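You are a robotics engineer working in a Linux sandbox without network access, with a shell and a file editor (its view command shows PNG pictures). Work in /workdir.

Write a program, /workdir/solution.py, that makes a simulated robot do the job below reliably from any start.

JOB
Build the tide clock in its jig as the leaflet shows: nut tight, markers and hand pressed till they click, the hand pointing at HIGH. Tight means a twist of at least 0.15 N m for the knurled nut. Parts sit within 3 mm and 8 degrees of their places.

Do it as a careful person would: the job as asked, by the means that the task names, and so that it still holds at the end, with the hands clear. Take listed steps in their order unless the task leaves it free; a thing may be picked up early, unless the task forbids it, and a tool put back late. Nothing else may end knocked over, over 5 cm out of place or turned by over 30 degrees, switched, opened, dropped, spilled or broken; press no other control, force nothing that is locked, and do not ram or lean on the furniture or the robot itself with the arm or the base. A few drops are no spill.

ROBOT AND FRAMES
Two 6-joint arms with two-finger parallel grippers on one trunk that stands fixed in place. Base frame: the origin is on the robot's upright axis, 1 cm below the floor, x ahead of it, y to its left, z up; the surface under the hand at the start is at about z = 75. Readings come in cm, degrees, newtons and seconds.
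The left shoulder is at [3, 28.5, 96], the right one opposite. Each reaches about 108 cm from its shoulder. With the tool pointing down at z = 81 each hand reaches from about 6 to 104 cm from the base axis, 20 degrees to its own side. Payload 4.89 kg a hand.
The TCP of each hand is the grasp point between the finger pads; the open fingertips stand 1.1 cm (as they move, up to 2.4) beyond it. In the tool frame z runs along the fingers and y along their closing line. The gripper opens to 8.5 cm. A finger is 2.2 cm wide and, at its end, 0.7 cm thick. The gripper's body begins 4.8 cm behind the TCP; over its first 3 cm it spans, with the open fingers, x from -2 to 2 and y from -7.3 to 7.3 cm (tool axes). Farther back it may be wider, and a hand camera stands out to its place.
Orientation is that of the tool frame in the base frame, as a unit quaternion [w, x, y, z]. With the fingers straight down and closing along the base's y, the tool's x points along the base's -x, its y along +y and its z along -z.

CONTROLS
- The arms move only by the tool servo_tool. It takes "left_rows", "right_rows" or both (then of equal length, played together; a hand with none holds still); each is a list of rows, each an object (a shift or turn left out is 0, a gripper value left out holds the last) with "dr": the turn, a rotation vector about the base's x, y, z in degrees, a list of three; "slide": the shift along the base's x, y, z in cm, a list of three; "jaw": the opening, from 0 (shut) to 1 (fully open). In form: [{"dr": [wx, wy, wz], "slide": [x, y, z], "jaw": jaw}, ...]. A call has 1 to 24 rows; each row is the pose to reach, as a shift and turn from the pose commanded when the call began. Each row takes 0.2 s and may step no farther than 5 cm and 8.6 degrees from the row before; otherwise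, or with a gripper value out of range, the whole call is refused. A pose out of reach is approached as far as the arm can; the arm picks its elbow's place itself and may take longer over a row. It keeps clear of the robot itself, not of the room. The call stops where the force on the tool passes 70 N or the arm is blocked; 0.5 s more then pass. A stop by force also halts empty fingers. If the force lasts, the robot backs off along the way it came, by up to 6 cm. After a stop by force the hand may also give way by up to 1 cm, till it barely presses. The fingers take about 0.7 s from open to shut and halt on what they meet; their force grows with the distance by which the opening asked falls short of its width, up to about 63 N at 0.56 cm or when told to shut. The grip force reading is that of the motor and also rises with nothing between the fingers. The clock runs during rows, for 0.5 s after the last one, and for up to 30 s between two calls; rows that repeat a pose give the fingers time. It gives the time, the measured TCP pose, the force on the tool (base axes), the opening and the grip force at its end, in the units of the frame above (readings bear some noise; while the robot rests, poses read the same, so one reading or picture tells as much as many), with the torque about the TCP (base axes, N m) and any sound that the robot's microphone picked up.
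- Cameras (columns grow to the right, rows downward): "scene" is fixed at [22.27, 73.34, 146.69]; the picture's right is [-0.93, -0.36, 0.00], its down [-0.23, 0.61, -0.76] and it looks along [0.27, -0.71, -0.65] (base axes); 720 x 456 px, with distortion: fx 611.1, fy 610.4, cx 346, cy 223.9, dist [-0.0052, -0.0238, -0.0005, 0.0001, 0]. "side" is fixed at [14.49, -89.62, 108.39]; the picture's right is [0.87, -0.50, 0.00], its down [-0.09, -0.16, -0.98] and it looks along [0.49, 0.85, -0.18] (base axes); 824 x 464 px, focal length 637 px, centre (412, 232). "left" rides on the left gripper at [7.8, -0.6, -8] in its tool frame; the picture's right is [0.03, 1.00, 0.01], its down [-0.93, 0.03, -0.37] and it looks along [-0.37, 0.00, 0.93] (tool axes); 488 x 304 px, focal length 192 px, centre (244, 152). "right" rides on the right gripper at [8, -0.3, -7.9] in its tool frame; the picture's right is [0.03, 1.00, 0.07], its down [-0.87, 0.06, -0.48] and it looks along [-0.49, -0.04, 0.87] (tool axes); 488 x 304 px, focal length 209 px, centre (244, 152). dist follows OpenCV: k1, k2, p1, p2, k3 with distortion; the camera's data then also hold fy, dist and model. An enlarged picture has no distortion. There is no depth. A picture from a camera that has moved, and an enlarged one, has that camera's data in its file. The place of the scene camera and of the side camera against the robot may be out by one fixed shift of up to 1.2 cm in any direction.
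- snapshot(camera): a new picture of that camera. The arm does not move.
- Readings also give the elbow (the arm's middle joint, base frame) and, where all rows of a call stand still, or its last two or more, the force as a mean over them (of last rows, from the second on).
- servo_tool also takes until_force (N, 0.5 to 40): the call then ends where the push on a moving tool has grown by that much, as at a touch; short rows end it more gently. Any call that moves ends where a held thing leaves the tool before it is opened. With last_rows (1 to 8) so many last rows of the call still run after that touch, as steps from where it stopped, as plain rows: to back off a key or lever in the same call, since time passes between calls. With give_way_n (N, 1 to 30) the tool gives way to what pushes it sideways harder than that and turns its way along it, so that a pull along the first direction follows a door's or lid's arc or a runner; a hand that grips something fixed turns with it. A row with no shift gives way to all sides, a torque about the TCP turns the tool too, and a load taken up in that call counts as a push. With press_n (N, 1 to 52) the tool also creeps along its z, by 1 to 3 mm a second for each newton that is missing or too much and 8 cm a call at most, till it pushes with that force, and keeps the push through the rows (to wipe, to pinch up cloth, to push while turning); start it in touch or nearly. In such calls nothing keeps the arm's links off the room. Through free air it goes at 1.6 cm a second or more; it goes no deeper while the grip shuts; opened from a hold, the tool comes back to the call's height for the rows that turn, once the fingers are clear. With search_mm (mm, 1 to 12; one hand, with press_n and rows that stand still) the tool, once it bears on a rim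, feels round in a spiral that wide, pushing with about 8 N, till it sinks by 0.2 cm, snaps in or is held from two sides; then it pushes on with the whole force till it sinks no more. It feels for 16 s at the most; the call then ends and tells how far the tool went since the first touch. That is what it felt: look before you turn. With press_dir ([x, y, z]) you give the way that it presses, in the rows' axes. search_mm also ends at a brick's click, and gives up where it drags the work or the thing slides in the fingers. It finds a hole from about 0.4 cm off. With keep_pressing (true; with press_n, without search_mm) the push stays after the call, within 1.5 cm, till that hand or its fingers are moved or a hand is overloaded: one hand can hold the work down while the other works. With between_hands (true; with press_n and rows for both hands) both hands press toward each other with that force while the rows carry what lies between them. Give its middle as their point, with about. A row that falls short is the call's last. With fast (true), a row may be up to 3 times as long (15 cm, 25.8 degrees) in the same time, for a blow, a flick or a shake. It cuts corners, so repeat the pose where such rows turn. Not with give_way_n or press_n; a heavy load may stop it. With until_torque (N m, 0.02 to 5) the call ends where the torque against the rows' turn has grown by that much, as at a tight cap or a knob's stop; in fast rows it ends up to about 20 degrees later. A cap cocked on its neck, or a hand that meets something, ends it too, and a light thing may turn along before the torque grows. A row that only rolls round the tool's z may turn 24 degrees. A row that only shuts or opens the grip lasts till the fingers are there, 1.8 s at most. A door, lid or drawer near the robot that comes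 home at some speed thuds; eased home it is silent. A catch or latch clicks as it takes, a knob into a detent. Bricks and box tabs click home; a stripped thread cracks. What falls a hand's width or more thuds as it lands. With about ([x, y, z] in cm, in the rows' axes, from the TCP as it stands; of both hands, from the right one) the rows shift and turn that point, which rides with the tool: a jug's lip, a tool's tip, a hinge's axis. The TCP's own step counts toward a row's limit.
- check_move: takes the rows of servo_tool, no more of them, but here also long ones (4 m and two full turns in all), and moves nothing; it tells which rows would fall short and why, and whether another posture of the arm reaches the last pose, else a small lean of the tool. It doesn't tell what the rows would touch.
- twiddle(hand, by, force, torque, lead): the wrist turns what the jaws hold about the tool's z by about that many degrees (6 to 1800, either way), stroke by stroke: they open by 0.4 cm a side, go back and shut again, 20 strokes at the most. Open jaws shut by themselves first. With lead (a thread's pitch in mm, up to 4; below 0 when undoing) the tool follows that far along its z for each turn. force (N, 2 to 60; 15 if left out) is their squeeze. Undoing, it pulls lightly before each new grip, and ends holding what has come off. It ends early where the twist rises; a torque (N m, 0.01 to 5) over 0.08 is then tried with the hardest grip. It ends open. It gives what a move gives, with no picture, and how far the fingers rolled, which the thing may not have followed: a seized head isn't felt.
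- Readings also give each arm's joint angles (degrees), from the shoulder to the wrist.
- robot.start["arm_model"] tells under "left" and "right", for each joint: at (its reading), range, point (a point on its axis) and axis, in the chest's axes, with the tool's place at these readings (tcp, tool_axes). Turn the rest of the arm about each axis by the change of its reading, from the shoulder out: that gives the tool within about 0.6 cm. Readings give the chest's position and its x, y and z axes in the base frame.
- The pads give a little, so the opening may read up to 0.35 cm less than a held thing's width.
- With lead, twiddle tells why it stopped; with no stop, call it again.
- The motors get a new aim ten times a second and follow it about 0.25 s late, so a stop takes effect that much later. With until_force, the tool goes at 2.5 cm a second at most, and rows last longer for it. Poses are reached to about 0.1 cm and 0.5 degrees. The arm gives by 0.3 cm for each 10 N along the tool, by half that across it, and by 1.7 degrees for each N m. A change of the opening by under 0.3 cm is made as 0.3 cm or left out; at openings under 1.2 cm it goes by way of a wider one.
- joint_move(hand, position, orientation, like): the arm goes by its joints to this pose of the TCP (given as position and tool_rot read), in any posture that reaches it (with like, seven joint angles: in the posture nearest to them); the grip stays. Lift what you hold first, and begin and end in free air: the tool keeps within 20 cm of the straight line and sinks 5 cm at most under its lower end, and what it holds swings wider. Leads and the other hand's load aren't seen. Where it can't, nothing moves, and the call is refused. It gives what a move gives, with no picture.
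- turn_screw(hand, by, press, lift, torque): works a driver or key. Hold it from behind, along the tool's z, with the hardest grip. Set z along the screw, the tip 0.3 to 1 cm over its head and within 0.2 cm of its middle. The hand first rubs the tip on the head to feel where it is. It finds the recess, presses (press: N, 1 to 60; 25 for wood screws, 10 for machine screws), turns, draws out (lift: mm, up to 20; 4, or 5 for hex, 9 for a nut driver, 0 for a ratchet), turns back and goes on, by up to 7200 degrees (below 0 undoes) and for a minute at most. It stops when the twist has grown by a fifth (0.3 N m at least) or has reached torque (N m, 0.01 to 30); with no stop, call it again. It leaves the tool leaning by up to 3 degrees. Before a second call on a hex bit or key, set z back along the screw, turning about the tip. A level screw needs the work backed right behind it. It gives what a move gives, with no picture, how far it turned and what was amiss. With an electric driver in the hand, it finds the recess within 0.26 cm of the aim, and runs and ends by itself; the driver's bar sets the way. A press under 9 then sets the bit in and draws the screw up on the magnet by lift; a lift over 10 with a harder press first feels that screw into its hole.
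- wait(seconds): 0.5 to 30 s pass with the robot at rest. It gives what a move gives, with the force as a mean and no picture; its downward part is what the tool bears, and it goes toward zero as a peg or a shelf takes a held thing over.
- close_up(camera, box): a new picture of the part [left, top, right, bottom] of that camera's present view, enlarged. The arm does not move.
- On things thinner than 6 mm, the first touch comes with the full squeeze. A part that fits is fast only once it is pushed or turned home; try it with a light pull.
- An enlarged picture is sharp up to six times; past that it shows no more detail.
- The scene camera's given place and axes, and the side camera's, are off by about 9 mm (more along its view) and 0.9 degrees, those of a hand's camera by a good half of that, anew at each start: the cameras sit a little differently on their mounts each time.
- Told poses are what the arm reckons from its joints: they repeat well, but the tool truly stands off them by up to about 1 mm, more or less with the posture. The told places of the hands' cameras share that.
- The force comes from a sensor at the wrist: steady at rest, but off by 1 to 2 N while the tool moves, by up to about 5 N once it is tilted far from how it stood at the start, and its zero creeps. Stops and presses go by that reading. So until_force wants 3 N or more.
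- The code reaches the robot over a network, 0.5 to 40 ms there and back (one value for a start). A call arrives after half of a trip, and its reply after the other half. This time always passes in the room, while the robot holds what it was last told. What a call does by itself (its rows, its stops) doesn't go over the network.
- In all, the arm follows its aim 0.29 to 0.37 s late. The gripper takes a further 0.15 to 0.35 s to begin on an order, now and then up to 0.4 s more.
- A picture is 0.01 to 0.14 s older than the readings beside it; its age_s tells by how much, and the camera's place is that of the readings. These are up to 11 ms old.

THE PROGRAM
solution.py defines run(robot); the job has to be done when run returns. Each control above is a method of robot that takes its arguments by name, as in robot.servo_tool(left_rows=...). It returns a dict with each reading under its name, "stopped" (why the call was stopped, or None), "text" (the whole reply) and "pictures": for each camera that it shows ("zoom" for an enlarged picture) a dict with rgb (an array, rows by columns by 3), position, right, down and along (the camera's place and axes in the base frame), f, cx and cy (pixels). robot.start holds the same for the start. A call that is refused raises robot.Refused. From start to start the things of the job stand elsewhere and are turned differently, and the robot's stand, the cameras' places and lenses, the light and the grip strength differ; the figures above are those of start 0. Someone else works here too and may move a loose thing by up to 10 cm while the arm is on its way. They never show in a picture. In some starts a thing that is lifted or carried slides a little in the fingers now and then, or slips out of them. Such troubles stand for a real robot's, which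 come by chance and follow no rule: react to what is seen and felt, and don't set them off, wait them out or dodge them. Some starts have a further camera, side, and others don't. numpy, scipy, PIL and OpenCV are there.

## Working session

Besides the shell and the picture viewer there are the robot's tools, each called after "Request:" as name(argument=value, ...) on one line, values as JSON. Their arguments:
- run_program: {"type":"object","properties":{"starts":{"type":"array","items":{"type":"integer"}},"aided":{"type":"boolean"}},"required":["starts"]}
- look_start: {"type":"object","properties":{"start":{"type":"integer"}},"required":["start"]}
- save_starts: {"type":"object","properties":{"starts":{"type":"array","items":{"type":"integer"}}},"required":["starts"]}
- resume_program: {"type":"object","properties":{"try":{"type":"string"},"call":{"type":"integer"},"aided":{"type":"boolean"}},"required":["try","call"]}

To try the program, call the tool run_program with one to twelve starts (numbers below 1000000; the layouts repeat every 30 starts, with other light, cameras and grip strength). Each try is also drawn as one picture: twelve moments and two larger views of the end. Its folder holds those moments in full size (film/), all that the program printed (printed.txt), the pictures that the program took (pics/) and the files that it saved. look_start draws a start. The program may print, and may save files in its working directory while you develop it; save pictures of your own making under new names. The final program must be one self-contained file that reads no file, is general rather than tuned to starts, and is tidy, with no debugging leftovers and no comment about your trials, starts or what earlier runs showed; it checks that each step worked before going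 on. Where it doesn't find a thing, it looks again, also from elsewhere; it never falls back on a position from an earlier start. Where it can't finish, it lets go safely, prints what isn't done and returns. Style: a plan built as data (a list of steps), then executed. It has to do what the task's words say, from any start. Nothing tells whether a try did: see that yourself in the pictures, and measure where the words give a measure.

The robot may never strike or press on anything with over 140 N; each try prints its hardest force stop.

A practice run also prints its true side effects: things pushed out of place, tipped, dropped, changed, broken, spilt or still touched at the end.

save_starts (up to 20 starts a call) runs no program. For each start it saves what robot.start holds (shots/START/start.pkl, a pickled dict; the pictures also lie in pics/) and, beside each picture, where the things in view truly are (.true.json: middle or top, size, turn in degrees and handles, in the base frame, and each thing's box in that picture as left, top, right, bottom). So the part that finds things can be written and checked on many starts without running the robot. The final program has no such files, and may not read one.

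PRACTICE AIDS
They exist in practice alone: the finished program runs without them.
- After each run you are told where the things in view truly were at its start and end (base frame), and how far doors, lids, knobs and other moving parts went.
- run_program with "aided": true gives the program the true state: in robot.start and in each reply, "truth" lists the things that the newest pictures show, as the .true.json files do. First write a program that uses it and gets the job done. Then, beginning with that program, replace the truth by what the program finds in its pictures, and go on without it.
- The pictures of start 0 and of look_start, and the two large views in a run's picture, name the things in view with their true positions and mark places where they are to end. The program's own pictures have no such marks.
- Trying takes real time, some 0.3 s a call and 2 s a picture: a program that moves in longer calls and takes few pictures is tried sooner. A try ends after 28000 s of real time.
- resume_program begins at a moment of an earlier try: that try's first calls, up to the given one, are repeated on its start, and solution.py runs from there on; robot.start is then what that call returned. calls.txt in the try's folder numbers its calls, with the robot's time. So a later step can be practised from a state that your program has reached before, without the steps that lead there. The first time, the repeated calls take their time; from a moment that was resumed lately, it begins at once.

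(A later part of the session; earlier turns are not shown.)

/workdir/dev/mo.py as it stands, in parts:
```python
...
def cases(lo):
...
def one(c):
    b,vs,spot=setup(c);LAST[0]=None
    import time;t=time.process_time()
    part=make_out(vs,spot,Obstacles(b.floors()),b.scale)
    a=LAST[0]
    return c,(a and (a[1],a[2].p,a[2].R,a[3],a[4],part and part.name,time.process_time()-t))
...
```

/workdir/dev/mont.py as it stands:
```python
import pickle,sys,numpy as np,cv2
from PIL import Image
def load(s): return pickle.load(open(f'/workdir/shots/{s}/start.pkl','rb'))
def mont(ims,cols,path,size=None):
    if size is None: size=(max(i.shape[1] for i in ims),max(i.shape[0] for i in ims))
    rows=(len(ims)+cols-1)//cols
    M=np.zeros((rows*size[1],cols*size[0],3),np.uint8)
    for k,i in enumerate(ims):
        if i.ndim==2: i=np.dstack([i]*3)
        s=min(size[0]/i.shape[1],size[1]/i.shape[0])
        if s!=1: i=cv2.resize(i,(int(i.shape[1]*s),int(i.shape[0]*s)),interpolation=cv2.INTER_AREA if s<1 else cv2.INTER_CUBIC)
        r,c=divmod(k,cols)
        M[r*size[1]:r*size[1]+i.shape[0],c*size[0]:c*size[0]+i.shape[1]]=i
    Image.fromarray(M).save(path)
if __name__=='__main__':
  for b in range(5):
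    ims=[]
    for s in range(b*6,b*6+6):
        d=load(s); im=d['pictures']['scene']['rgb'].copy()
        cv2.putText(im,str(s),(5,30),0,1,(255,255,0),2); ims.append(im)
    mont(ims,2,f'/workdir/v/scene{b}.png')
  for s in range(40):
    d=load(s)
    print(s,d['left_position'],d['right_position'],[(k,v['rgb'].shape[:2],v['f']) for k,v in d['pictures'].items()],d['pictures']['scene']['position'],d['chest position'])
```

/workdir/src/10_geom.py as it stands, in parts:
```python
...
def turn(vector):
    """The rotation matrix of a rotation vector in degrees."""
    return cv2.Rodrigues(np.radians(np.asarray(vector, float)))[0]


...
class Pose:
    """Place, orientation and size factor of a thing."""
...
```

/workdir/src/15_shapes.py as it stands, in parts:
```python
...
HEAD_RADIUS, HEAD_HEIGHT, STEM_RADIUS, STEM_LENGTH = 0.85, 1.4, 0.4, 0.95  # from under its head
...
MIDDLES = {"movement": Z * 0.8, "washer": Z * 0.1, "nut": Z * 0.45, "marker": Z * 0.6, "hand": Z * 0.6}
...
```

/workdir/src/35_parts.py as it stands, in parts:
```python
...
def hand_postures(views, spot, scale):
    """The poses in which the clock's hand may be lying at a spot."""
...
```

View /workdir/v/m110.png

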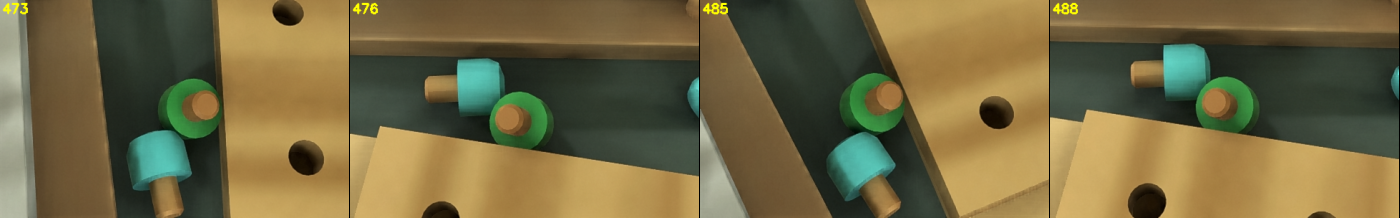

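View /workdir/v/m260.png

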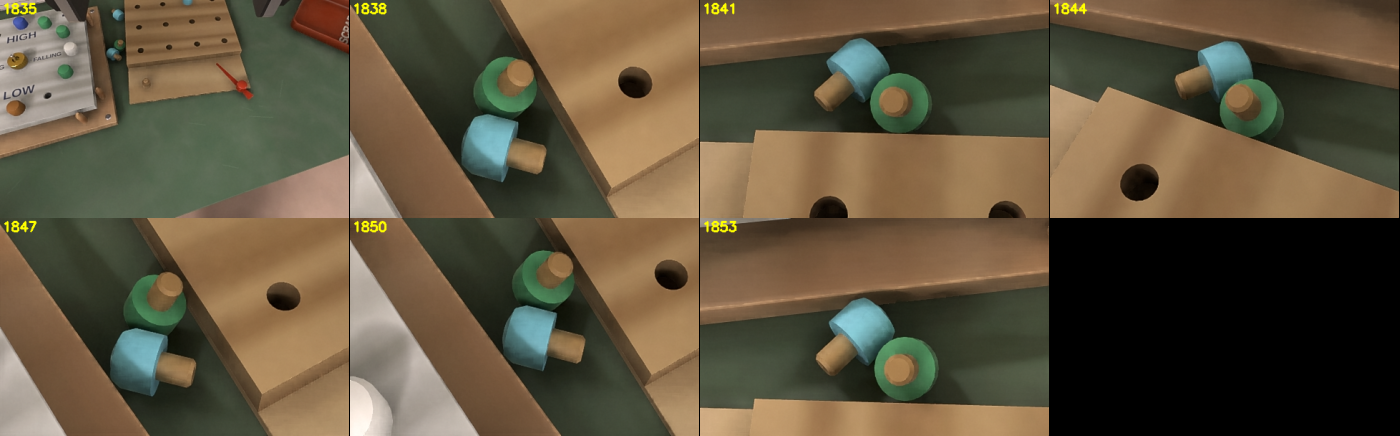

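```bash
cd /workdir && cat src/20_view* src/30_find* | head -420; cat dev/util.py
```

```text
# ---------------------------------------------------------------- pictures


class View:
    """A picture with its camera; `mount` corrects its told place and axes, `white` is its tint of grey."""

    def __init__(self, picture, mount=None, white=0.0):
        self.rgb = np.asarray(picture["rgb"], np.float32)
        self.told = Pose(picture["position"], Rotation.from_matrix(
            np.array([picture["right"], picture["down"], picture["along"]]).T).as_matrix())
        self.f = float(picture["f"])
        self.centre = np.array([picture["cx"], picture["cy"]], float) - 0.5
        self.size = np.array(self.rgb.shape[1::-1])
        self.mount, self.white = np.zeros(6) if mount is None else mount, white
        self.hidden = np.zeros(self.rgb.shape[:2], np.uint8)
        self.smooth = cv2.GaussianBlur(self.rgb, (0, 0), 0.8)

    @property
    def camera(self):
        return self.told.carrying(Pose(self.mount[:3], turn(self.mount[3:])))

    def hues(self):
        """The picture with its colours stressed over its shading."""
        logs = np.log(self.smooth + 10.0)
        return 80.0 * (logs - 0.5 * logs.mean(-1, keepdims=True))

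    def darkness(self):
        return -self.smooth.mean(-1)

    def reduced(self, factor):
        """The same view with fewer pixels."""
        size = self.size // factor
        rgb, hidden = (cv2.resize(image[:size[1] * factor, :size[0] * factor], size, interpolation=cv2.INTER_AREA)
                       for image in (self.rgb, self.hidden))
        cx, cy = (self.centre + 0.5) / factor
        view = View(dict(zip(("right", "down", "along"), self.told.R.T), position=self.told.p,
                         rgb=rgb, f=self.f / factor, cx=cx, cy=cy), self.mount, self.white)
        view.hidden = hidden
        return view

    def project(self, points):
        c = self.camera.local(points)
        return self.centre + self.f * c[..., :2] / np.maximum(c[..., 2:], 0.5)

    def rays(self, uv):
        d = (np.asarray(uv, float) - self.centre) / self.f
        return unit(np.concatenate([d, np.ones_like(d[..., :1])], -1) @ self.camera.R.T)

    def on_plane(self, uv, point, normal=Z):
        eye, rays = self.camera.p, self.rays(uv)
        return eye + rays * (np.dot(point - eye, normal) / (rays @ normal))[..., None]

    def pixels_per_cm(self, point):
        return self.f / max(self.camera.local(point)[2], 1.0)

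    def hide(self, points, margin=2):
        """Marks what the convex body with these corners covers."""
        hull = cv2.convexHull(np.clip(self.project(points), -2e4, 2e4).round().astype(np.int32))
        cv2.fillConvexPoly(self.hidden, hull, 1)
        cv2.polylines(self.hidden, [hull], True, 1, 2 * margin + 1)

    def shows(self, uv):
        inside = ((uv > 1) & (uv < self.size - 2)).all(-1)
        ij = np.clip(np.nan_to_num(uv), 0, self.size - 1).round().astype(int)
        return inside & (self.hidden[ij[..., 1], ij[..., 0]] == 0)

    def sample(self, uv, image=None):
        image = self.smooth if image is None else image
        grid = np.asarray(uv, np.float32).reshape(-1, uv.shape[-2], 2)
        out = cv2.remap(image, grid, None, cv2.INTER_LINEAR, borderMode=cv2.BORDER_REPLICATE)
        return out.reshape(uv.shape[:-1] + image.shape[2:])

    def flat(self, frame, xs, ys):
        """The picture laid onto the x-y plane of a frame (rows along x), and where it is valid."""
        grid = np.stack(np.broadcast_arrays(xs[:, None], ys[None, :], 0.0), -1)
        uv = self.project(frame.world(grid))
        return self.sample(uv), self.shows(uv)

    def edges(self, uv, normals, reach, image=None):
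        """The distance along each normal to the strongest colour edge, and its strength.

        With a one-channel image, only a fall of its value along the normal counts.
        """
        steps = np.arange(-reach - 2, reach + 2.1, 0.5)
        line = uv[:, None] + steps[None, :, None] * normals[:, None]
        along = (normals[:, ::-1] * [1, -1])[:, None]
        values = sum(self.sample(line + k * along, image) for k in (-1.5, 0, 1.5)) / 3
        fall = contrast(values[:, :-4] - values[:, 4:])
        steps = steps[2:-2]
        best = (fall * np.exp(-0.4 * (steps / reach) ** 2))[:, 1:-1].argmax(1) + 1
        rows = np.arange(len(uv))
        before, peak, after = (fall[rows, best + k] for k in (-1, 0, 1))
        shift = np.clip(0.25 * (after - before) / np.maximum(2 * peak - before - after, 1e-6), -0.5, 0.5)
        offset = steps[best] + shift
        found = self.shows(uv + offset[:, None] * normals) & (np.abs(offset) <= reach)
        return offset, np.maximum(peak, 0) * found


def path_edge(view, pose, corners, spacing=5.0, closed=True):
    """Points along a line of a thing, with the picture's normals.

    For a loop that runs anticlockwise as the camera sees it, they point outward.
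    """
    a = np.asarray(corners, float)
    b = np.roll(a, -1, 0)
    if not closed:
        a, b = a[:-1], b[:-1]
    run = view.project(pose.world(b)) - view.project(pose.world(a))
    length = np.r_[0, np.cumsum(norm(run, axis=1))]
    count = int(np.clip(length[-1] / spacing, 12 if closed else 3, 240))
    at = (np.arange(count) + 0.5) * length[-1] / count
    k = np.clip(np.searchsorted(length, at) - 1, 0, len(a) - 1)
    share = ((at - length[k]) / np.maximum(length[k + 1] - length[k], 1e-9))[:, None]
    return a[k] + share * (b[k] - a[k]), unit(run[k][:, ::-1] * [-1, 1])


def hull_of(view, pose, body):
    """The corners of a convex body that make up its outline in the picture."""
    uv = view.project(pose.world(body)).astype(np.float32)
    return body[cv2.convexHull(uv, clockwise=True, returnPoints=False)[:, 0]]


def depth_in(view, pose, body, uv):
    """How many pixels inside the outline of a convex body these pixels lie."""
    a = view.project(pose.world(hull_of(view, pose, body)))
    normals = unit((np.roll(a, -1, 0) - a)[:, ::-1] * [-1, 1])
    return ((a * normals).sum(1) - uv @ normals.T).min(-1)


def silhouette(view, pose, bodies, spacing=4.0):
    """The outer outline of several convex bodies, as a list of edges."""
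    edges = []
    for body in bodies:
        local, normals = path_edge(view, pose, hull_of(view, pose, body), spacing)
        uv = view.project(pose.world(local))
        keep = np.ones(len(uv), bool)
        for other in bodies:
            if other is not body:
                keep &= depth_in(view, pose, other, uv) < -1.5
        edges.append((local[keep], normals[keep]))
    return edges


def settle(residual, spread, start=None, rounds=4):
    """Robust least squares; `spread` is each unknown's prior deviation (0: fixed)."""
    spread = np.asarray(spread, float)
    free = np.flatnonzero(spread)
    x = np.zeros(len(spread)) if start is None else start.copy()
    for _ in range(rounds):
        r = residual(x)
        J = np.stack([(residual(x + 1e-4 * np.eye(len(x))[i]) - r) * 1e4 for i in free], 1)
        w = 1 / (1 + r ** 2) ** 1.5
        prior = 1 / spread[free] ** 2
        x[free] -= np.linalg.solve(J.T @ (J * w[:, None]) + np.diag(prior), J.T @ (w * r) + prior * x[free])
    return x


def fit(views, pose, outline, spread, reaches=(8, 4, 2, 2), layer="smooth", is_round=False):
    """Draws a thing's outline onto the edges in the pictures.

    `spread` bounds the seven changes of Pose.nudged; a round thing is not spun about its
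    axis. Returns the pose and the share of the visible outline that lies on an edge.
    """
    def nudged(d):
        return pose.nudged(np.r_[d[:3], d[3:6] - is_round * pose.axis * (pose.axis @ d[3:6]), d[6]])

    x, share = np.zeros(7), 0.0
    for reach in reaches:
        now, matches, total = nudged(x), [], 0
        for view in views:
            local, normals = (np.vstack(part) for part in zip(*outline(view, now)))
            uv = view.project(now.world(local))
            seen = view.shows(uv)
            if not seen.any():
                continue
            local, normals, uv = local[seen], normals[seen], uv[seen]
            offset, strength = view.edges(uv, normals, reach, getattr(view, layer))
            ok = strength > 4.5
            total += len(ok)
            matches.append((view, local[ok], normals[ok], (uv + offset[:, None] * normals)[ok]))
        if sum(len(m[1]) for m in matches) < 8:
            return now, 0.0

        def misses(d, matches=matches):
            moved = nudged(d)
            return np.concatenate([((v.project(moved.world(local)) - to) * n).sum(1) for v, local, n, to in matches])

        tolerance = max(1.0, reach / 2)
        x = settle(lambda d: misses(d) / tolerance, spread, x, 3)
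        share = (np.abs(misses(x)) < max(1.2, 0.04 * views[0].pixels_per_cm(pose.p))).sum() / total
    return nudged(x), share


def snap(view, pose, outline, reach, layer="smooth"):
    """Slides a thing level, by up to `reach` cm, to where its outline meets the most edges."""
    local, normals = (np.vstack(part) for part in zip(*outline(view, pose)))
    uv = view.project(pose.world(local))
    keep = np.flatnonzero(view.shows(uv))
    if len(keep) < 8:
        return pose, 0.0
    keep = keep[::1 + len(keep) // 160]
    best, pixels = np.zeros(2), reach * view.pixels_per_cm(pose.p)
    stride = max(1.0, pixels / 20)
    for span, step in ((pixels, stride), (stride, 0.75)):
        steps = np.arange(-(span // step), span // step + 1) * step
        shifts = best + box(steps, steps, (0,))[:, :2]
        score = edginess(view, uv[keep] + shifts[:, None], normals[keep] * max(1.0, 0.7 * step), layer)
        best = shifts[score.argmax()]
    return Pose(view.on_plane(view.project(pose.p) + best, pose.p), pose.R, pose.s), score.max()


def edginess(view, uv, across, layer):
    """How strongly the colour changes across each row of outline pixels."""
    image = getattr(view, layer)
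    return np.sqrt(np.clip(contrast(view.sample(uv - across, image) - view.sample(uv + across, image)), 0, 60)).mean(1)


def evidence(views, pose, outline, layer):
    """How well the whole outline is borne out by the pictures."""
    scores = []
    for view in views:
        local, normals = (np.vstack(part) for part in zip(*outline(view, pose)))
        uv = view.project(pose.world(local))
        seen = view.shows(uv)
        scores.append(edginess(view, uv[None, seen], 1.2 * normals[seen], layer)[0] if seen.any() else 0.0)
    return np.mean(scores)


def meeting_point(views, points):
    """Where the lines from the cameras through these points come closest."""
    rays = [unit(point - view.camera.p) for view, point in zip(views, points)]
    across = [1.001 * np.eye(3) - np.outer(ray, ray) for ray in rays]
    return np.linalg.solve(sum(across), sum(a @ point for a, point in zip(across, points)))


def contrast(fall):
    """The strength of colour differences; one-channel differences keep their sign."""
    if fall.ndim < 3:
        return fall
    grey = fall.mean(-1, keepdims=True)
    return np.sqrt(grey[..., 0] ** 2 + 3 * ((fall - grey) ** 2).sum(-1))


def tint(rgb):
    """The logarithms of red and of blue over green."""
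    logs = np.log(np.asarray(rgb, np.float32) + 4.0)
    return logs[..., [0, 2]] - logs[..., [1]]


def chroma(shade):
    """A tint as a complex number: its angle is the hue, its length the depth of the colour."""
    rgb = np.insert(np.exp(shade), 1, 1.0, axis=-1)
    return rgb @ np.exp(2j * np.pi * np.arange(3) / 3) / rgb.max(-1)


def square(half, z=0.0):
    return np.array([[-half, -half, z], [half, -half, z], [half, half, z], [-half, half, z]])


# ---------------------------------------------------------------- finding the large things

BENCH_X, BENCH_Y = (15.0, 108.0), (-66.0, 66.0)


def dial_outline(view, pose):
    return [path_edge(view, pose, ring(HOLE, -0.08, 24, hole), 3.0) for hole in DIAL_HOLES]


def face_outline(view, pose):
    return dial_outline(view, pose) + silhouette(view, pose, [DIAL_BODY], 4.0)


def jig_outline(view, pose):
    edges = silhouette(view, pose, [JIG_BOARD], 5.0)
    edges += [path_edge(view, pose, ring(0.385, 0.0, 24, screw), 3.0) for screw in JIG_SCREWS]
    for half in (POCKET_INNER, POCKET_OUTER):
        wall = np.vstack([[half, POCKET_GAP, POCKET_HEIGHT], np.roll(square(half, POCKET_HEIGHT), 2, 0),
                          [half, -POCKET_GAP, POCKET_HEIGHT]])
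        edges.append(path_edge(view, pose, wall, 5.0, closed=False))
    return edges


def rack_outline(view, pose):
    block = square(1.0) * [RACK_DEEP, RACK_WIDE, 0]
    tray = [[x, y, TRAY_TOP] for x, y in ((-RACK_DEEP - 1, RACK_WIDE), (TRAY_END, RACK_WIDE),
                                          (TRAY_END, -RACK_WIDE), (-RACK_DEEP - 1, -RACK_WIDE))]
    return [path_edge(view, pose, block), path_edge(view, pose, tray, closed=False)]


def plan_outline(view, pose):
    return [path_edge(view, pose, square(PLAN_HALF) + PLAN_MIDDLE, 2.0)]


def leaflet_outline(view, pose):
    return [path_edge(view, pose, SHEET[::-1], 6.0)] + plan_outline(view, pose)


def dark_spots(view, z):
    """The places of round dark spots of a hole's size on a level at this height."""
    xs, ys = np.arange(*BENCH_X, 0.12), np.arange(*BENCH_Y, 0.12)
    image, valid = view.flat(Pose(Z * z), xs, ys)
    grey = image.mean(-1)
    around = cv2.morphologyEx(grey, cv2.MORPH_CLOSE, cv2.getStructuringElement(cv2.MORPH_ELLIPSE, (15, 15)))
    _, _, stats, centres = cv2.connectedComponentsWithStats(((grey < 0.68 * around) & valid).astype(np.uint8))
    wide, high, area = stats[:, 2], stats[:, 3], stats[:, 4]
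    ok = (area > 10) & (area < 100) & (area > 0.55 * wide * high) & (np.abs(np.log(wide / high)) < 0.6)
    return np.c_[xs[0] + 0.12 * centres[ok, 1], ys[0] + 0.12 * centres[ok, 0], np.full(ok.sum(), z)]


def spot_dial(views, z):
    """The dial's rough pose from its ring of holes, but for its turn by whole hours."""
    spots = np.vstack([dark_spots(view, z) for view in views])
    flat = spots[:, 0] + 1j * spots[:, 1]
    hours = np.exp(1j * np.arange(12) * np.pi / 6)
    most, found = 6.5, None
    for centre in flat:
        near = flat[np.abs(np.abs(flat - centre) / DIAL_RING - 1) < 0.2] - centre
        for arm in near:
            score = np.exp(-(np.abs(arm * hours[:, None] - near).min(1) / 0.5) ** 2).sum()
            if score > most:
                most = score
                found = Pose([centre.real, centre.imag, z], turn(Z * np.angle(arm, True)), abs(arm) / DIAL_RING)
    return found


def ink(views, dial, points):
    """How far each point, from 0 to 1, differs in brightness from the dial's face."""
    total, count = np.full(len(points), 0.005), np.full(len(points), 0.01)
    for view in views:
        uv, face = view.project(points), view.project(dial.world(ring(5.8, 0, 90)))
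        red, blank = (np.log(view.sample(pixels)[:, 0] + 1) for pixels in (uv, face))
        total += view.shows(uv) * np.clip(np.abs(red - np.median(blank)) / 0.4, 0, 1)
        count += view.shows(uv)
    return total / count


def orient_dial(views, dial):
    """Turns the dial by whole hours till its corners and the bars printed beside HIGH agree."""
    across = np.r_[np.linspace(5.9, 8.0, 8), -np.linspace(5.9, 8.0, 8)]
    bars, blank = box((7.2, 8.1), across, (0,)), box((6.3, -6.3, -7.2, -8.1), across, (0,))
    trials = [dial.spun(30 * k) for k in range(12)]
    scores = [ink(views, dial, trial.world(bars)).mean() - 2 * ink(views, dial, trial.world(blank)).mean()
              for trial in trials]
    return trials[np.argmax(scores)], max(scores) - sorted(scores)[-2]


def fit_dial_face(views, dial):
    """The dial's pose near a guess, however it leans, and the share of its outline that is seen."""
    middle = meeting_point(views, [snap(view, dial, face_outline, 1.6)[0].p for view in views])
    fits = []
    for lean in np.vstack([np.zeros(3), ring(7, 0, 6), ring(15, 0, 12)]):
        guess = Pose(middle, turn(lean) @ dial.R, dial.s)
        fits.append(fit(views, guess, face_outline, (1, 1, 0.5, 3, 3, 4, 0), (8, 6, 4, 2, 2)))
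        if fits[-1][1] > 0.65:
            break
    return max(fits, key=lambda found: found[1])


def fit_leaflet(views, guess):
    """The leaflet's pose somewhere beside a guess, and the share of its outline that is seen."""
    fits = []
    for yaw, aside in itertools.product((0, -5, 5, -12, 12), (0, -8, 8, -16, 16)):
        rough = Pose(guess.world(aside * Y), turn(Z * yaw) @ guess.R)
        rough, _ = snap(views[int(aside > 0)], rough, leaflet_outline, 7.0, "darkness")
        fits.append(fit(views, rough, leaflet_outline, (3, 3, 0.2, 1, 1, 6, 0.02), (12, 6, 3, 2), "darkness"))
        if fits[-1][1] > 0.9:
            break
    return max(fits, key=lambda found: found[1])


def best_rectangles(inside, outside, cell, halves, yaws, count=3):
    """The best (score, row, column, yaw) of rectangles that hold `inside` and are ringed by `outside`."""
    n = int((np.hypot(*halves) + 2.5) / cell)
    grid = np.stack(np.mgrid[-n:n + 1, -n:n + 1], -1) * cell
    scores = []
    for yaw in yaws:
        beyond = (np.abs(grid @ turn(Z * yaw)[:2, :2]) - halves).max(-1)
        core = (beyond < 0) * (1.0 + 3.0 * (beyond > -1.5))
        rim = 1.0 * ((beyond > 0) & (beyond < 1.5))
        scores.append(sum(cv2.filter2D(image.astype(np.float32), -1, kernel / kernel.sum(),
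                                       borderType=cv2.BORDER_CONSTANT)
                          for image, kernel in ((inside, core), (outside, rim))))
    top, which = np.max(scores, 0), np.argmax(scores, 0)
    found = []
    for _ in range(count):
        i, j = np.unravel_index(top.argmax(), top.shape)
        found.append((top[i, j], i, j, yaws[which[i, j]]))
        cv2.circle(top, (int(j), int(i)), int(min(halves) / cell), -9.0, -1)
    return found


def bench_tint(image, valid):
    """The tint of the green bench top: the commonest greenish one."""
    tints = tint(image[valid])
    counts, reds, blues = np.histogram2d(tints[:, 0], tints[:, 1], 40, [[-0.9, -0.08], [-0.7, 0.15]])
    i, j = np.unravel_index(ndimage.gaussian_filter(counts, 1.5, mode="constant").argmax(), counts.shape)
    return np.array([reds[i:i + 2].mean(), blues[j:j + 2].mean()])


def spot_slabs(view, z, halves, wooden):
    """Rough poses of wooden or else black rectangles of this size on the bench, the likeliest first."""
    cell = 0.3
    xs, ys = np.arange(*BENCH_X, cell), np.arange(*BENCH_Y, cell)
    image, valid = view.flat(Pose(Z * z), xs, ys)
    off, grey = tint(image) - bench_tint(image, valid), image.mean(-1)
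    green = ramp(norm(off, axis=-1), 0.24, 0.14) * valid
    if wooden:
        alike = ramp(off[..., 0] - off[..., 1], 0.3, 0.45) * (off[..., 0] < 1.0) * valid
    else:
        alike = (1 - green) * ramp(grey / np.average(grey, weights=green + 1e-9), 1.3, 0.9) * valid
        alike *= ramp(norm(tint(image) - view.white, axis=-1), 0.45, 0.3)
    yaws = np.arange(0, 90 if halves[0] == halves[1] else 180, 3)
    found = best_rectangles(alike - green, 0.5 * (green - alike), cell, np.array(halves), yaws)
    return [Pose([xs[i], ys[j], z], turn(Z * yaw)) for score, i, j, yaw in found if score > 0.6]


def spot_scrap_tray(view, ground):
    """The pose and body of the red scrap tray to the right of this frame on the bench, or None."""
import json,glob,numpy as np,cv2,os,sys
from PIL import Image
sys.path.insert(0,'/workdir/dev'); sys.path.insert(0,'/workdir')
from mont import mont,load
def lp(path):
    path=path.replace('.png','').replace('.json','')
    d=json.load(open(path+'.json'))
    for k in('position','right','down','along'): d[k]=np.array(d[k])
    d['rgb']=np.array(Image.open(path+'.png').convert('RGB')); d['name']=os.path.basename(path)
    return d
def pics(run,pat='*'):
    return [lp(p) for p in sorted(glob.glob(f'/workdir/runs/{run}/pics/{pat}.png'),key=lambda s:int(os.path.basename(s).split('_')[0]))]
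def stitch(ps):
    f=ps[0]['f']
    x0=min(-p['cx']*f/p['f'] for p in ps);y0=min(-p['cy']*f/p['f'] for p in ps)
    x1=max((p['rgb'].shape[1]-p['cx'])*f/p['f'] for p in ps);y1=max((p['rgb'].shape[0]-p['cy'])*f/p['f'] for p in ps)
    M=np.zeros((int(y1-y0)+1,int(x1-x0)+1,3),np.uint8)
    for p in ps:
        s=f/p['f']
        A=np.array([[s,0,-p['cx']*s-x0],[0,s,-p['cy']*s-y0]])
        cv2.warpAffine(p['rgb'],A,M.shape[1::-1],dst=M,borderMode=cv2.BORDER_TRANSPARENT)
    return M
def save(a,name): Image.fromarray(np.ascontiguousarray(a)).save('/workdir/v/'+name)
def draw(v,items,up=1,crop=None,gain=1.):
    "items: list of (pose, edges)"
    im=np.clip(v.rgb*gain,0,255).astype(np.uint8)
    im=cv2.resize(im,None,fx=up,fy=up,interpolation=cv2.INTER_CUBIC)
    for pose,edges in items:
        for loc,n in edges:
            if len(loc)==0: continue
            for u in (v.project(pose.world(loc))+.5)*up-.5:
                i,j=int(round(u[1])),int(round(u[0]))
                if 0<=i<im.shape[0] and 0<=j<im.shape[1]: im[i,j]=(255,0,255)
    if crop is not None:
        c=(v.project(np.array(crop[0]))*up).astype(int);h=int(crop[1]*v.pixels_per_cm(np.array(crop[0]))*up/2)
        im=cv2.getRectSubPix(im,(2*h,2*h),(float(c[0]),float(c[1])))
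    return np.ascontiguousarray(im[::-1,::-1])
def rundir(r): return sorted(glob.glob(f'/workdir/runs/{r}')+glob.glob(f'/workdir/runs/{r}_*')+glob.glob('/workdir/runs/'+r.replace('.','_start')))[0]
def bycall(r):
    run=rundir(r)
    fs=[f for f in sorted(glob.glob(f'{run}/pics/*.png'),key=lambda s:int(os.path.basename(s).split('_')[0])) if '/000_' not in f]
    ns=[int(l.split()[0][1:]) for l in open(run+'/log.txt') if '  . pic' in l]
    fs=fs[len(fs)-len(ns):]
    return dict(zip(ns,fs))
```

```bash
cd /workdir && ls runs/046_start110 | head -50; ls dev; grep -c "made out" runs/0{3[5-9],4}*_start*/log.txt | awk -F: '$2>0' | tr '\n' ' '; nproc; df -h . | tail -1
```

```text
calls.txt
ck_126_2.pkl
ck_165_3.pkl
ck_188_4.pkl
ck_227_5.pkl
ck_254_6.pkl
ck_281_7.pkl
ck_309_8.pkl
ck_349_9.pkl
ck_375_10.pkl
ck_402_11.pkl
ck_433_12.pkl
ck_47_0.pkl
ck_82_1.pkl
film
film.png
log.txt
pics
printed.txt
solution.py
a2.py
base0.py
build.sh
core.py
e1.py
e10.py
e2.py
e3.py
e4.py
e40.py
e41.py
e42.py
e43.py
e5.py
e6.py
e7.py
e8.py
e9.py
ed.py
ends.py
final.py
full.py
g1.py
g10.py
g11.py
g12.py
g13.py
g2.py
g3.py
g4.py
g5.py
g6.py
g7.py
g8.py
g9.py
h1.py
h2.py
h3.py
h4.py
h5.py
h6.py
h7.py
held.pkl
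held_fits.pkl
i1.py
i10.py
i11.py
i2.py
i3.py
i4.py
i5.py
i6.py
i7.py
i8.py
i9.py
j1.py
j2.py
j3.py
j4.py
j5.py
j6.py
jam.py
k1.py
k10.py
k11.py
k12.py
k2.py
k3.py
k4.py
k5.py
k6.py
k7.py
k8.py
k9.py
l.sh
m.py
m004.pkl
mo.py
mo_new.pkl
mo_old.pkl
mont.py
mv.py
n1.py
n2.py
n3.py
p.py
regauges.pkl
res.sh
rg.py
solution_044.py
stress.py
stressm.py
t1.py
trace.py
truths.py
util.py
x1.py
x2.py
x3.py
x5.py
runs/035_start45/log.txt:309 runs/035_start61/log.txt:28 runs/035_start69/log.txt:22 runs/035_start70/log.txt:23 runs/036_start71/log.txt:7 runs/036_start72/log.txt:12 runs/036_start73/log.txt:13 runs/036_start74/log.txt:12 runs/036_start75/log.txt:17 runs/036_start76/log.txt:6 runs/036_start77/log.txt:16 runs/036_start78/log.txt:18 runs/036_start79/log.txt:11 runs/036_start80/log.txt:16 runs/036_start81/log.txt:12 runs/036_start82/log.txt:11 runs/039_start78/log.txt:10 runs/039_start83/log.txt:11 runs/039_start84/log.txt:17 runs/039_start85/log.txt:10 runs/039_start88/log.txt:15 runs/039_start89/log.txt:13 runs/039_start90/log.txt:15 runs/039_start91/log.txt:10 runs/039_start92/log.txt:11 runs/039_start93/log.txt:11 runs/043_start100/log.txt:10 runs/043_start101/log.txt:9 runs/043_start102/log.txt:12 runs/043_start103/log.txt:11 runs/043_start94/log.txt:10 runs/043_start95/log.txt:10 runs/043_start96/log.txt:7 runs/043_start97/log.txt:10 runs/043_start98/log.txt:13 runs/043_start99/log.txt:9 runs/046_start110/log.txt:35 runs/046_start170/log.txt:24 runs/046_start230/log.txt:12 runs/046_start260/log.txt:209 runs/046_start350/log.txt:16 runs/046_start470/log.txt:12 2
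/dev/vda        252G  5.8G   76G   8% /
```

```bash
cd /workdir && cat dev/mo.py; cat dev/truths.py | head -30; cat dev/k11.py dev/k12.py | head -60; cat dev/trace.py | head -70
```

```text
"mo.py TAG [minrun]: rerun make_out on all logged examinations"
exec(open('/workdir/dev/core.py').read())
from util import *
import re,pickle,multiprocessing as mp
cv2.setNumThreads(1)
LAST=[None]
def note(*a):
    if a[0]=='made out': LAST[0]=a
def cases(lo):
    for f in sorted(glob.glob('/workdir/runs/*/log.txt')):
        d=f.split('/')[-2]
        if int(d[:3])<lo or not glob.glob(f'/workdir/runs/{d}/ck_*_3.pkl'): continue
        pics=[]
        for l in open(f):
            if '  . pic' in l: pics.append((int(l.split()[0][1:]),l.split()[-1]))
            if ' made out ' in l:
                n=[float(x) for x in re.findall(r'-?\d+\.\d*',l)]
                yield d.replace('_start','.'),pics[-2][0],pics[-1][0],pics[-1][1],n[-2:],l.split()[3],n[-3]
CK={}
def setup(c):
    run,a,b_,side,shade,kind,share=c
    if run not in CK: CK[run]=ck(run,3)
    b=CK[run];arm=getattr(b,side);vs=[]
    for n in (a,b_):
        v=view_of(run,n,arm);hand=hand_of(run,n,arm)
        for part in finger_boxes(8.5): v.hide(hand.world(box(*part)),int(0.03*v.f/12)+1)
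        vs.append(v)
    p=meeting_point(vs,[v.on_plane(v.size/2,b.ground.p+Z) for v in vs])
    return b,vs,Spot(p,np.array(shade),1.0)
def one(c):
    b,vs,spot=setup(c);LAST[0]=None
    import time;t=time.process_time()
    part=make_out(vs,spot,Obstacles(b.floors()),b.scale)
    a=LAST[0]
    return c,(a and (a[1],a[2].p,a[2].R,a[3],a[4],part and part.name,time.process_time()-t))
if __name__=='__main__':
    C=list(cases(int(sys.argv[2]) if len(sys.argv)>2 else 22));print(len(C))
    with mp.Pool(os.cpu_count()) as P: R=P.map(one,C,chunksize=4)
    pickle.dump(R,open(f'mo_{sys.argv[1]}.pkl','wb'))
import json,glob
def truth(s):
    T={}
    for f in glob.glob(f'/workdir/shots/{s}/pics/*.true.json'):
        for t in json.load(open(f))['things']:
            T[(t['name'],tuple(t['centre']))]=t
    return list(T.values())
if __name__=='__main__':
  for s in range(40):
    T=truth(s)
    o=[]
    for t in sorted(T,key=lambda t:t['name']):
        if t['name']!='sea glass marker': o.append(f"{t['name'].split()[-1]} {t['centre']} y{t['yaw']:.0f} t{t['tilt']} {t['size']}")
    m=[t for t in T if t['name']=='sea glass marker']
    print(s,'; '.join(o))
    print('     ',len(m),{tuple(t['size']) for t in m},{t['centre'][2] for t in m if not t['tilt']},[(t['centre'],t['tilt']) for t in m if t['tilt']])
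exec(open('/workdir/dev/mo.py').read().split("if __name__")[0])
R=pickle.load(open('mo_old.pkl','rb'))
ims=[];seen=set()
for c,r in R:
    if not (r and r[5]=='hand' and c[0] not in seen): continue
    seen.add(c[0]);b,vs,spot=setup(c);P=Pose(r[1],r[2],b.scale)
    out=[]
    for v in vs:
        pts=P.world([[0,0,1.3],[1.5,0,.2],[3,0,.2],[4.5,0,.2]])
        col=chroma(tint(v.sample(v.project(pts)))-v.white)
        out+=[f'{abs(x):.2f}/{np.angle(x,True):+.0f}' for x in col]
    col=chroma(tint(vs[0].smooth)-vs[0].white);w=(np.abs(col)>0.3)&(np.abs(np.angle(col,True)-28)<20)
    print(c[0],c[2],*out,'wood',(np.median(np.abs(col[w])).round(2),np.percentile(np.angle(col[w],True),[3,50]).round()) if w.mean()>0.03 else '')
exec(open('/workdir/dev/core.py').read())
import pickle,sys
A,B=(pickle.load(open(f'mo_{t}.pkl','rb')) for t in sys.argv[1:3])
B={c[:3]:r for c,r in B};n=0
for c,r in A:
    q=B[c[:3]]
    a,b=(x and x[5] for x in (r,q))
    if not a and not b: continue
    P,Q=(x and Pose(x[1],x[2]) for x in (r,q))
    if a==b and norm(P.p-Q.p)<0.12 and angle_between(P.axis,Q.axis)<6: n+=1;continue
    if not a and b=='hand' and q[3]>0.85: continue
    print(c[0],c[2],a,P,r and round(r[3],2),'->',b,Q,q and round(q[3],2))
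print(n,'same; max time',max(r[6] for r in B.values() if r))

# ---- dev tracing
import pickle as _pk, io as _io, time as _time, traceback as _tb
np.set_printoptions(precision=2,suppress=True,linewidth=250)
_LOG=open('log.txt','w'); NCALL=[0]; VERB=[True]; _T=[0.0]
def note(*a):
    print(f'#{NCALL[0]}',*[f'{x:.3f}' if isinstance(x,(float,np.floating)) else x for x in a],file=_LOG,flush=True)
def where(e): return ' '.join(f.name for f in _tb.extract_tb(e.__traceback__)[1:])
class _Proxy:
    def __init__(s,r): s._r=r; s.start=r.start; s.Refused=r.Refused
    def __getattr__(s,n):
        f=getattr(s._r,n)
        def g(**k):
            dt=_time.process_time()-_T[0]
            if dt>4: note('  . cpu',dt)
            NCALL[0]+=1
            try: r=f(**k)
            finally: _T[0]=_time.process_time()
            if n in('snapshot','close_up'): note('  . pic',k.get('camera'))
            if n=='check_move' and 'every row is in reach' not in r['text']: note('  . check',r['text'][:200].replace('\n',' '))
            return r
        return g
_call=Rig.call
def _tcall(self,control,**kw):
    r=_call(self,control,**kw)
    extra={k:v for k,v in r.items() if not k.startswith(('left_','right_','chest','left j','right j')) and k not in('text','pictures','truth','time_s') and v is not None}
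    if extra.get('stopped'): extra={k:v for k,v in extra.items() if not k.startswith('stopped ')};extra['stopped']=extra['stopped'].replace('the force on the tool changed by as much as was asked','FORCE').split('; the commanded')[0]
    o={k:v for k,v in kw.items() if not k.endswith('_rows')}
    s=f"  . t{r['time_s']} {control if control!='servo_tool' else ''} {o or ''}"
    for a in self.arms:
        if a.side+'_rows' in kw or kw.get('hand')==a.side: s+=f" {a.side[0].upper()}{a.pose.p} F{a.force} T{a.torque} w{a.opening} g{r[a.side+'_grasp_force']}"
    if any(k not in('stopped','heard') for k in extra) and control=='servo_tool': s='!!'+s
    note(s,extra or '')
    return r
Rig.call=_tcall
Arm.torque=property(lambda s:np.array(s.rig.state[s.side+"_ft_torque"],float))
Pose.__repr__=lambda s:f"<{s.p} "+(f"axis{heading(s.axis):.0f}" if 12<s.tilt<168 else f"yaw{s.yaw:.1f}")+f" tilt{s.tilt:.1f}>"
class _P(_pk.Pickler):
    def persistent_id(s,o):
        if isinstance(o,_Proxy): return 'robot'
        if isinstance(o,type) and globals().get(o.__name__) is o and o.__module__==Pose.__module__: return o.__name__
def checkpoint(bench,tag,**more):
    st=bench.rig.state; bench.rig.state=None
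    with open(f'ck_{NCALL[0]}_{tag}.pkl','wb') as f: _P(f,protocol=1).dump(dict(bench=bench,n=NCALL[0],**more))
    bench.rig.state=st; note('CHECKPOINT',tag)
def restore(robot,blob):
    class U(_pk.Unpickler):
        def persistent_load(s,k): return robot if k=='robot' else globals()[k]
    d=U(_io.BytesIO(blob)).load(); d['bench'].rig.state=robot.start; NCALL[0]=d['n']
    return d
Part.seat=Part.clicks=None
```

```bash
cd /workdir/dev && python - <<'E'
s=open('mo.py').read()
s=s.replace("C=list(cases(int(sys.argv[2]) if len(sys.argv)>2 else 22));print(len(C))","C=list(cases(int(sys.argv[2]) if len(sys.argv)>2 else 22));C=[c for k,c in enumerate(C) if sum(o[0]==c[0] for o in C[:k])<45];print(len(C))")
open('mo.py','w').write(s)
E
(time OMP_NUM_THREADS=1 python mo.py b0 30) 2>&1 | tail -5
```

```text
828

real	5m24.024s
user	9m59.176s
sys	0m3.551s
```

```bash
cd /workdir/dev && cat core.py && cat > q1.py <<'E'
exec(open('/workdir/dev/mo.py').read().split("if __name__")[0])
R=pickle.load(open('mo_b0.pkl','rb'))
old=postures
def postures(piece, views, spot, scale):
    if piece == "hand":
        return hand_postures(views, spot, scale)
    tilts = {"nut": (0, 90), "washer": (0,)}.get(piece, (0, 65, 90, 120, 155, 180))
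    turns = [turn(Z * yaw) @ turn(Y * tilt) for tilt in tilts for yaw in range(0, 360, 30 if tilt % 180 else 360)]
    return [Pose(spot.p - scale * R @ MIDDLES.get(piece, -Z * STEM_LENGTH / 2), R, scale) for R in turns]
for c,r in R:
    if c[0] in('046.110','046.260') and r and norm(r[1][:2]-[56,-15.2])<1.1:
        _,q=one(c)
        print(c[:3],c[4],Pose(r[1],r[2]),round(r[3],2),'->',Pose(q[1],q[2]),round(q[3],2),q[5],round(q[6],1))
E
OMP_NUM_THREADS=1 python q1.py
```

```text
import glob as _g
for _f in sorted(_g.glob('/workdir/src/*.py')): exec(compile(open(_f).read(),_f,'exec'))
np.set_printoptions(precision=3,suppress=True,linewidth=170)
def top(views,F,xr,yr,res,grid=1,gain=1.3):
    xs=np.arange(xr[1],xr[0],-res);ys=np.arange(yr[1],yr[0],-res)
    M=np.zeros((len(xs),len(ys),3),np.float32)
    for v in views:
        im,ok=v.flat(F,xs,ys);M[ok]=im[ok]
    M=np.clip(M*gain,0,255).astype(np.uint8)
    if grid:
      for x in np.arange(np.ceil(xr[0]/grid)*grid,xr[1],grid):
        r=int(round((xr[1]-x)/res))
        cv2.putText(M,f'{x:g}',(0,r+4),0,.35,(255,0,255),1)
        for y in np.arange(np.ceil(yr[0]/grid)*grid,yr[1],grid):
            c=int(round((yr[1]-y)/res));M[max(r-1,0):r+1,max(c-1,0):c+1]=(255,0,255)
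            cv2.putText(M,f'{y:g}',(c-6,10),0,.35,(255,0,255),1)
    return M
Pose.__repr__=lambda s:f"<{s.p.round(2)} yaw{s.yaw:.1f} tilt{s.tilt:.1f} s{s.s:.4f}>"
def note(*a): print(*[f'{x:.3f}' if isinstance(x,(float,np.floating)) else x for x in a])
import pickle as _pk
class _R:
    def check_move(s,**k): return {'text':'every row is in reach'}
def ck(run,k):
    from util import rundir
    class U(_pk.Unpickler):
        def find_class(s,m,n): return Exception if n=='Refused' else super().find_class(m,n)
        def persistent_load(s,k): return _R() if k=='robot' else globals()[k]
    b=U(open(_g.glob(f'{rundir(run)}/ck_*_{k}.pkl')[0],'rb')).load()['bench']
    return b
_B={}
def view_of(run,n,arm):
    from util import bycall,lp
    if run not in _B: _B[run]=bycall(run)
    return View(lp(_B[run][n]),arm.mount,arm.white)
def _rep(s):
    if 20<s.tilt<160: return f"<{s.p.round(2)} axis{heading(s.axis):.1f} tilt{s.tilt:.1f}>"
    return f"<{s.p.round(2)} yaw{s.yaw:.1f} tilt{s.tilt:.1f}>"
Pose.__repr__=_rep
def fake(b,**poses):
    st=b.rig.state=b.rig.state or {}
    for a in b.rig.arms:
        if a.side in poses: a.aim=poses[a.side]
        x,y,z,w=Rotation.from_matrix(a.aim.R).as_quat()
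        st.update({a.side+'_tool_rot':[w,x,y,z],a.side+'_position':a.aim.p,a.side+'_width':8.5,a.side+'_force':[0,0,0]})
def hand_of(run,n,arm):
    return view_of(run,n,arm).told.holder(arm.bracket)
('046.110', 436, 439) [-0.66, -0.59] <[ 56.   -15.28  73.89] yaw0.4 tilt0.0> 0.67 -> <[ 55.95 -15.34  74.77] axis33.7 tilt157.4> 0.93 green marker 0.7
('046.110', 473, 476) [-0.67, -0.59] <[ 56.11 -15.06  73.94] yaw-1.2 tilt18.4> 0.82 -> <[ 55.96 -15.33  74.81] axis33.8 tilt157.5> 0.92 green marker 0.7
('046.110', 485, 488) [-0.66, -0.58] <[ 56.14 -14.88  73.68] axis-108.6 tilt22.4> 0.56 -> <[ 55.97 -15.33  74.78] axis34.3 tilt157.5> 0.91 green marker 0.7
('046.110', 494, 497) [-0.73, -0.61] <[ 56.22 -14.34  74.23] axis-83.4 tilt123.0> 0.28 -> <[ 56.22 -14.34  74.23] axis-83.4 tilt123.0> 0.28 None 0.6
('046.110', 516, 519) [-0.69, -0.59] <[ 56.16 -15.08  73.99] axis-121.1 tilt20.3> 0.77 -> <[ 55.97 -15.36  74.83] axis34.6 tilt157.6> 0.92 green marker 0.7
('046.110', 535, 538) [-0.65, -0.59] <[ 56.14 -14.93  73.76] axis-107.6 tilt21.1> 0.57 -> <[ 55.99 -15.33  74.8 ] axis33.6 tilt157.7> 0.92 green marker 0.7
('046.110', 544, 547) [-0.73, -0.61] <[ 56.22 -14.34  74.22] axis-80.8 tilt121.9> 0.29 -> <[ 56.   -14.96  74.28] yaw-179.9 tilt161.7> 0.37 None 0.6
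('046.110', 556, 559) [-0.68, -0.59] <[ 56.03 -15.27  73.84] yaw0.3 tilt0.0> 0.63 -> <[ 55.98 -15.34  74.77] axis35.2 tilt157.3> 0.91 green marker 0.7
('046.110', 562, 565) [-0.72, -0.6] <[ 56.22 -15.    74.43] yaw-180.0 tilt178.2> 0.31 -> <[ 55.97 -15.34  74.79] axis30.4 tilt157.7> 0.86 green marker 0.7
('046.110', 578, 581) [-0.64, -0.59] <[ 56.09 -15.08  73.98] yaw-0.5 tilt17.5> 0.78 -> <[ 55.97 -15.35  74.84] axis33.7 tilt157.6> 0.92 green marker 0.7
('046.110', 595, 598) [-0.64, -0.59] <[ 56.15 -14.95  73.79] axis-108.3 tilt22.4> 0.62 -> <[ 55.99 -15.35  74.75] axis34.4 tilt157.4> 0.92 green marker 0.7
('046.110', 604, 607) [-0.72, -0.6] <[ 56.15 -15.4   74.25] axis79.6 tilt140.7> 0.46 -> <[ 56.   -15.33  74.78] axis30.9 tilt157.6> 0.87 green marker 0.6
('046.110', 626, 629) [-0.66, -0.6] <[ 56.1  -15.07  73.92] yaw-1.4 tilt17.9> 0.74 -> <[ 55.97 -15.36  74.82] axis34.0 tilt157.6> 0.92 green marker 0.7
('046.110', 644, 647) [-0.65, -0.58] <[ 56.39 -15.55  73.91] axis129.8 tilt54.3> 0.55 -> <[ 55.97 -15.34  74.82] axis34.4 tilt157.6> 0.92 green marker 0.7
('046.110', 653, 656) [-0.7, -0.59] <[ 56.31 -14.19  73.92] axis-95.5 tilt90.0> 0.26 -> <[ 55.98 -15.32  74.76] axis33.4 tilt157.4> 0.86 green marker 0.7
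('046.110', 675, 678) [-0.67, -0.59] <[ 56.09 -15.08  73.94] yaw-1.0 tilt17.2> 0.8 -> <[ 55.96 -15.34  74.8 ] axis34.0 tilt157.7> 0.91 green marker 0.7
('046.110', 693, 696) [-0.65, -0.58] <[ 55.96 -15.33  74.53] axis57.8 tilt145.4> 0.47 -> <[ 55.99 -15.33  74.77] axis34.5 tilt157.6> 0.88 green marker 0.7
('046.110', 702, 705) [-0.74, -0.61] <[ 56.19 -14.37  74.19] axis-84.4 tilt121.8> 0.32 -> <[ 56.19 -14.37  74.19] axis-84.4 tilt121.8> 0.32 None 0.6
('046.110', 714, 717) [-0.69, -0.59] <[ 56.07 -15.08  73.34] yaw0.1 tilt0.0> 0.55 -> <[ 55.99 -15.32  74.7 ] axis35.4 tilt157.3> 0.91 green marker 0.7
('046.110', 720, 723) [-0.71, -0.6] <[ 56.23 -14.99  74.4 ] yaw-180.0 tilt177.9> 0.31 -> <[ 55.99 -15.33  74.79] axis30.3 tilt157.8> 0.85 green marker 0.6
('046.110', 736, 739) [-0.66, -0.6] <[ 56.1  -15.07  73.94] yaw-0.8 tilt17.4> 0.84 -> <[ 55.97 -15.34  74.8 ] axis34.1 tilt157.7> 0.92 green marker 0.6
('046.110', 755, 758) [-0.67, -0.59] <[ 55.98 -15.33  74.6 ] axis73.0 tilt151.5> 0.6 -> <[ 55.97 -15.33  74.79] axis35.0 tilt157.6> 0.91 green marker 0.6
('046.110', 764, 767) [-0.76, -0.61] <[ 56.23 -14.38  74.2 ] axis-79.2 tilt120.2> 0.28 -> <[ 56.23 -14.38  74.2 ] axis-79.2 tilt120.2> 0.28 None 0.6
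('046.110', 786, 789) [-0.65, -0.61] <[ 56.11 -15.06  73.92] yaw-0.8 tilt18.6> 0.81 -> <[ 55.97 -15.35  74.78] axis34.3 tilt157.4> 0.94 green marker 0.6
('046.260', 418, 421) [-0.22, -0.33] <[ 55.76 -15.19  74.57] axis7.6 tilt90.0> 0.46 -> <[ 55.76 -15.19  74.57] axis7.6 tilt90.0> 0.46 None 1.2
('046.260', 430, 433) [-0.23, -0.32] <[ 55.9  -14.99  74.18] axis-161.6 tilt54.5> 0.35 -> <[ 55.69 -15.2   74.97] axis-165.2 tilt150.9> 0.39 None 0.6
('046.260', 436, 439) [-0.24, -0.31] <[ 55.85 -15.16  75.06] axis-173.7 tilt119.9> 0.35 -> <[ 55.85 -15.16  75.06] axis-173.7 tilt119.9> 0.35 None 0.6
('046.260', 476, 479) [-0.22, -0.32] <[ 55.86 -15.22  74.91] axis178.5 tilt105.6> 0.31 -> <[ 55.86 -15.22  74.91] axis178.5 tilt105.6> 0.31 None 0.6
('046.260', 512, 515) [-0.23, -0.32] <[ 55.74 -15.17  74.65] axis5.6 tilt90.0> 0.45 -> <[ 55.74 -15.17  74.65] axis5.6 tilt90.0> 0.45 None 1.2
('046.260', 518, 521) [-0.21, -0.31] <[ 55.83 -15.15  75.08] axis-177.2 tilt120.9> 0.37 -> <[ 55.83 -15.15  75.08] axis-177.2 tilt120.9> 0.37 None 0.7
('046.260', 584, 587) [-0.22, -0.32] <[ 55.72 -15.16  74.76] axis2.2 tilt99.2> 0.44 -> <[ 55.72 -15.16  74.76] axis2.2 tilt99.2> 0.44 None 1.3
('046.260', 590, 593) [-0.22, -0.3] <[ 55.81 -15.32  74.97] axis156.9 tilt131.2> 0.36 -> <[ 55.81 -15.32  74.97] axis156.9 tilt131.2> 0.36 None 0.6
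('046.260', 626, 629) [-0.22, -0.32] <[ 55.78 -15.21  74.6 ] axis8.6 tilt90.0> 0.48 -> <[ 55.78 -15.21  74.6 ] axis8.6 tilt90.0> 0.48 None 1.3
('046.260', 632, 635) [-0.22, -0.3] <[ 55.83 -15.13  75.01] axis-169.6 tilt114.9> 0.32 -> <[ 55.83 -15.13  75.01] axis-169.6 tilt114.9> 0.32 None 0.7
('046.260', 697, 700) [-0.22, -0.34] <[ 55.86 -15.23  74.85] axis178.3 tilt106.4> 0.31 -> <[ 55.86 -15.23  74.85] axis178.3 tilt106.4> 0.31 None 0.7
('046.260', 703, 706) [-0.22, -0.31] <[ 55.78 -15.3   74.98] axis158.3 tilt128.9> 0.34 -> <[ 55.78 -15.3   74.98] axis158.3 tilt128.9> 0.34 None 0.7
('046.260', 737, 740) [-0.21, -0.32] <[ 55.79 -15.22  74.61] axis9.2 tilt90.0> 0.46 -> <[ 55.79 -15.22  74.61] axis9.2 tilt90.0> 0.46 None 1.3
('046.260', 743, 746) [-0.22, -0.31] <[ 56.08 -14.79  74.39] axis-0.5 tilt142.6> 0.46 -> <[ 56.08 -14.79  74.39] axis-0.5 tilt142.6> 0.46 None 1.3
('046.260', 773, 776) [-0.22, -0.32] <[ 55.88 -15.21  74.94] axis174.3 tilt90.0> 0.27 -> <[ 55.88 -15.21  74.94] axis174.3 tilt90.0> 0.27 None 0.7
('046.260', 779, 782) [-0.21, -0.31] <[ 55.83 -15.15  75.07] axis-175.0 tilt119.6> 0.35 -> <[ 55.83 -15.15  75.07] axis-175.0 tilt119.6> 0.35 None 0.6
```

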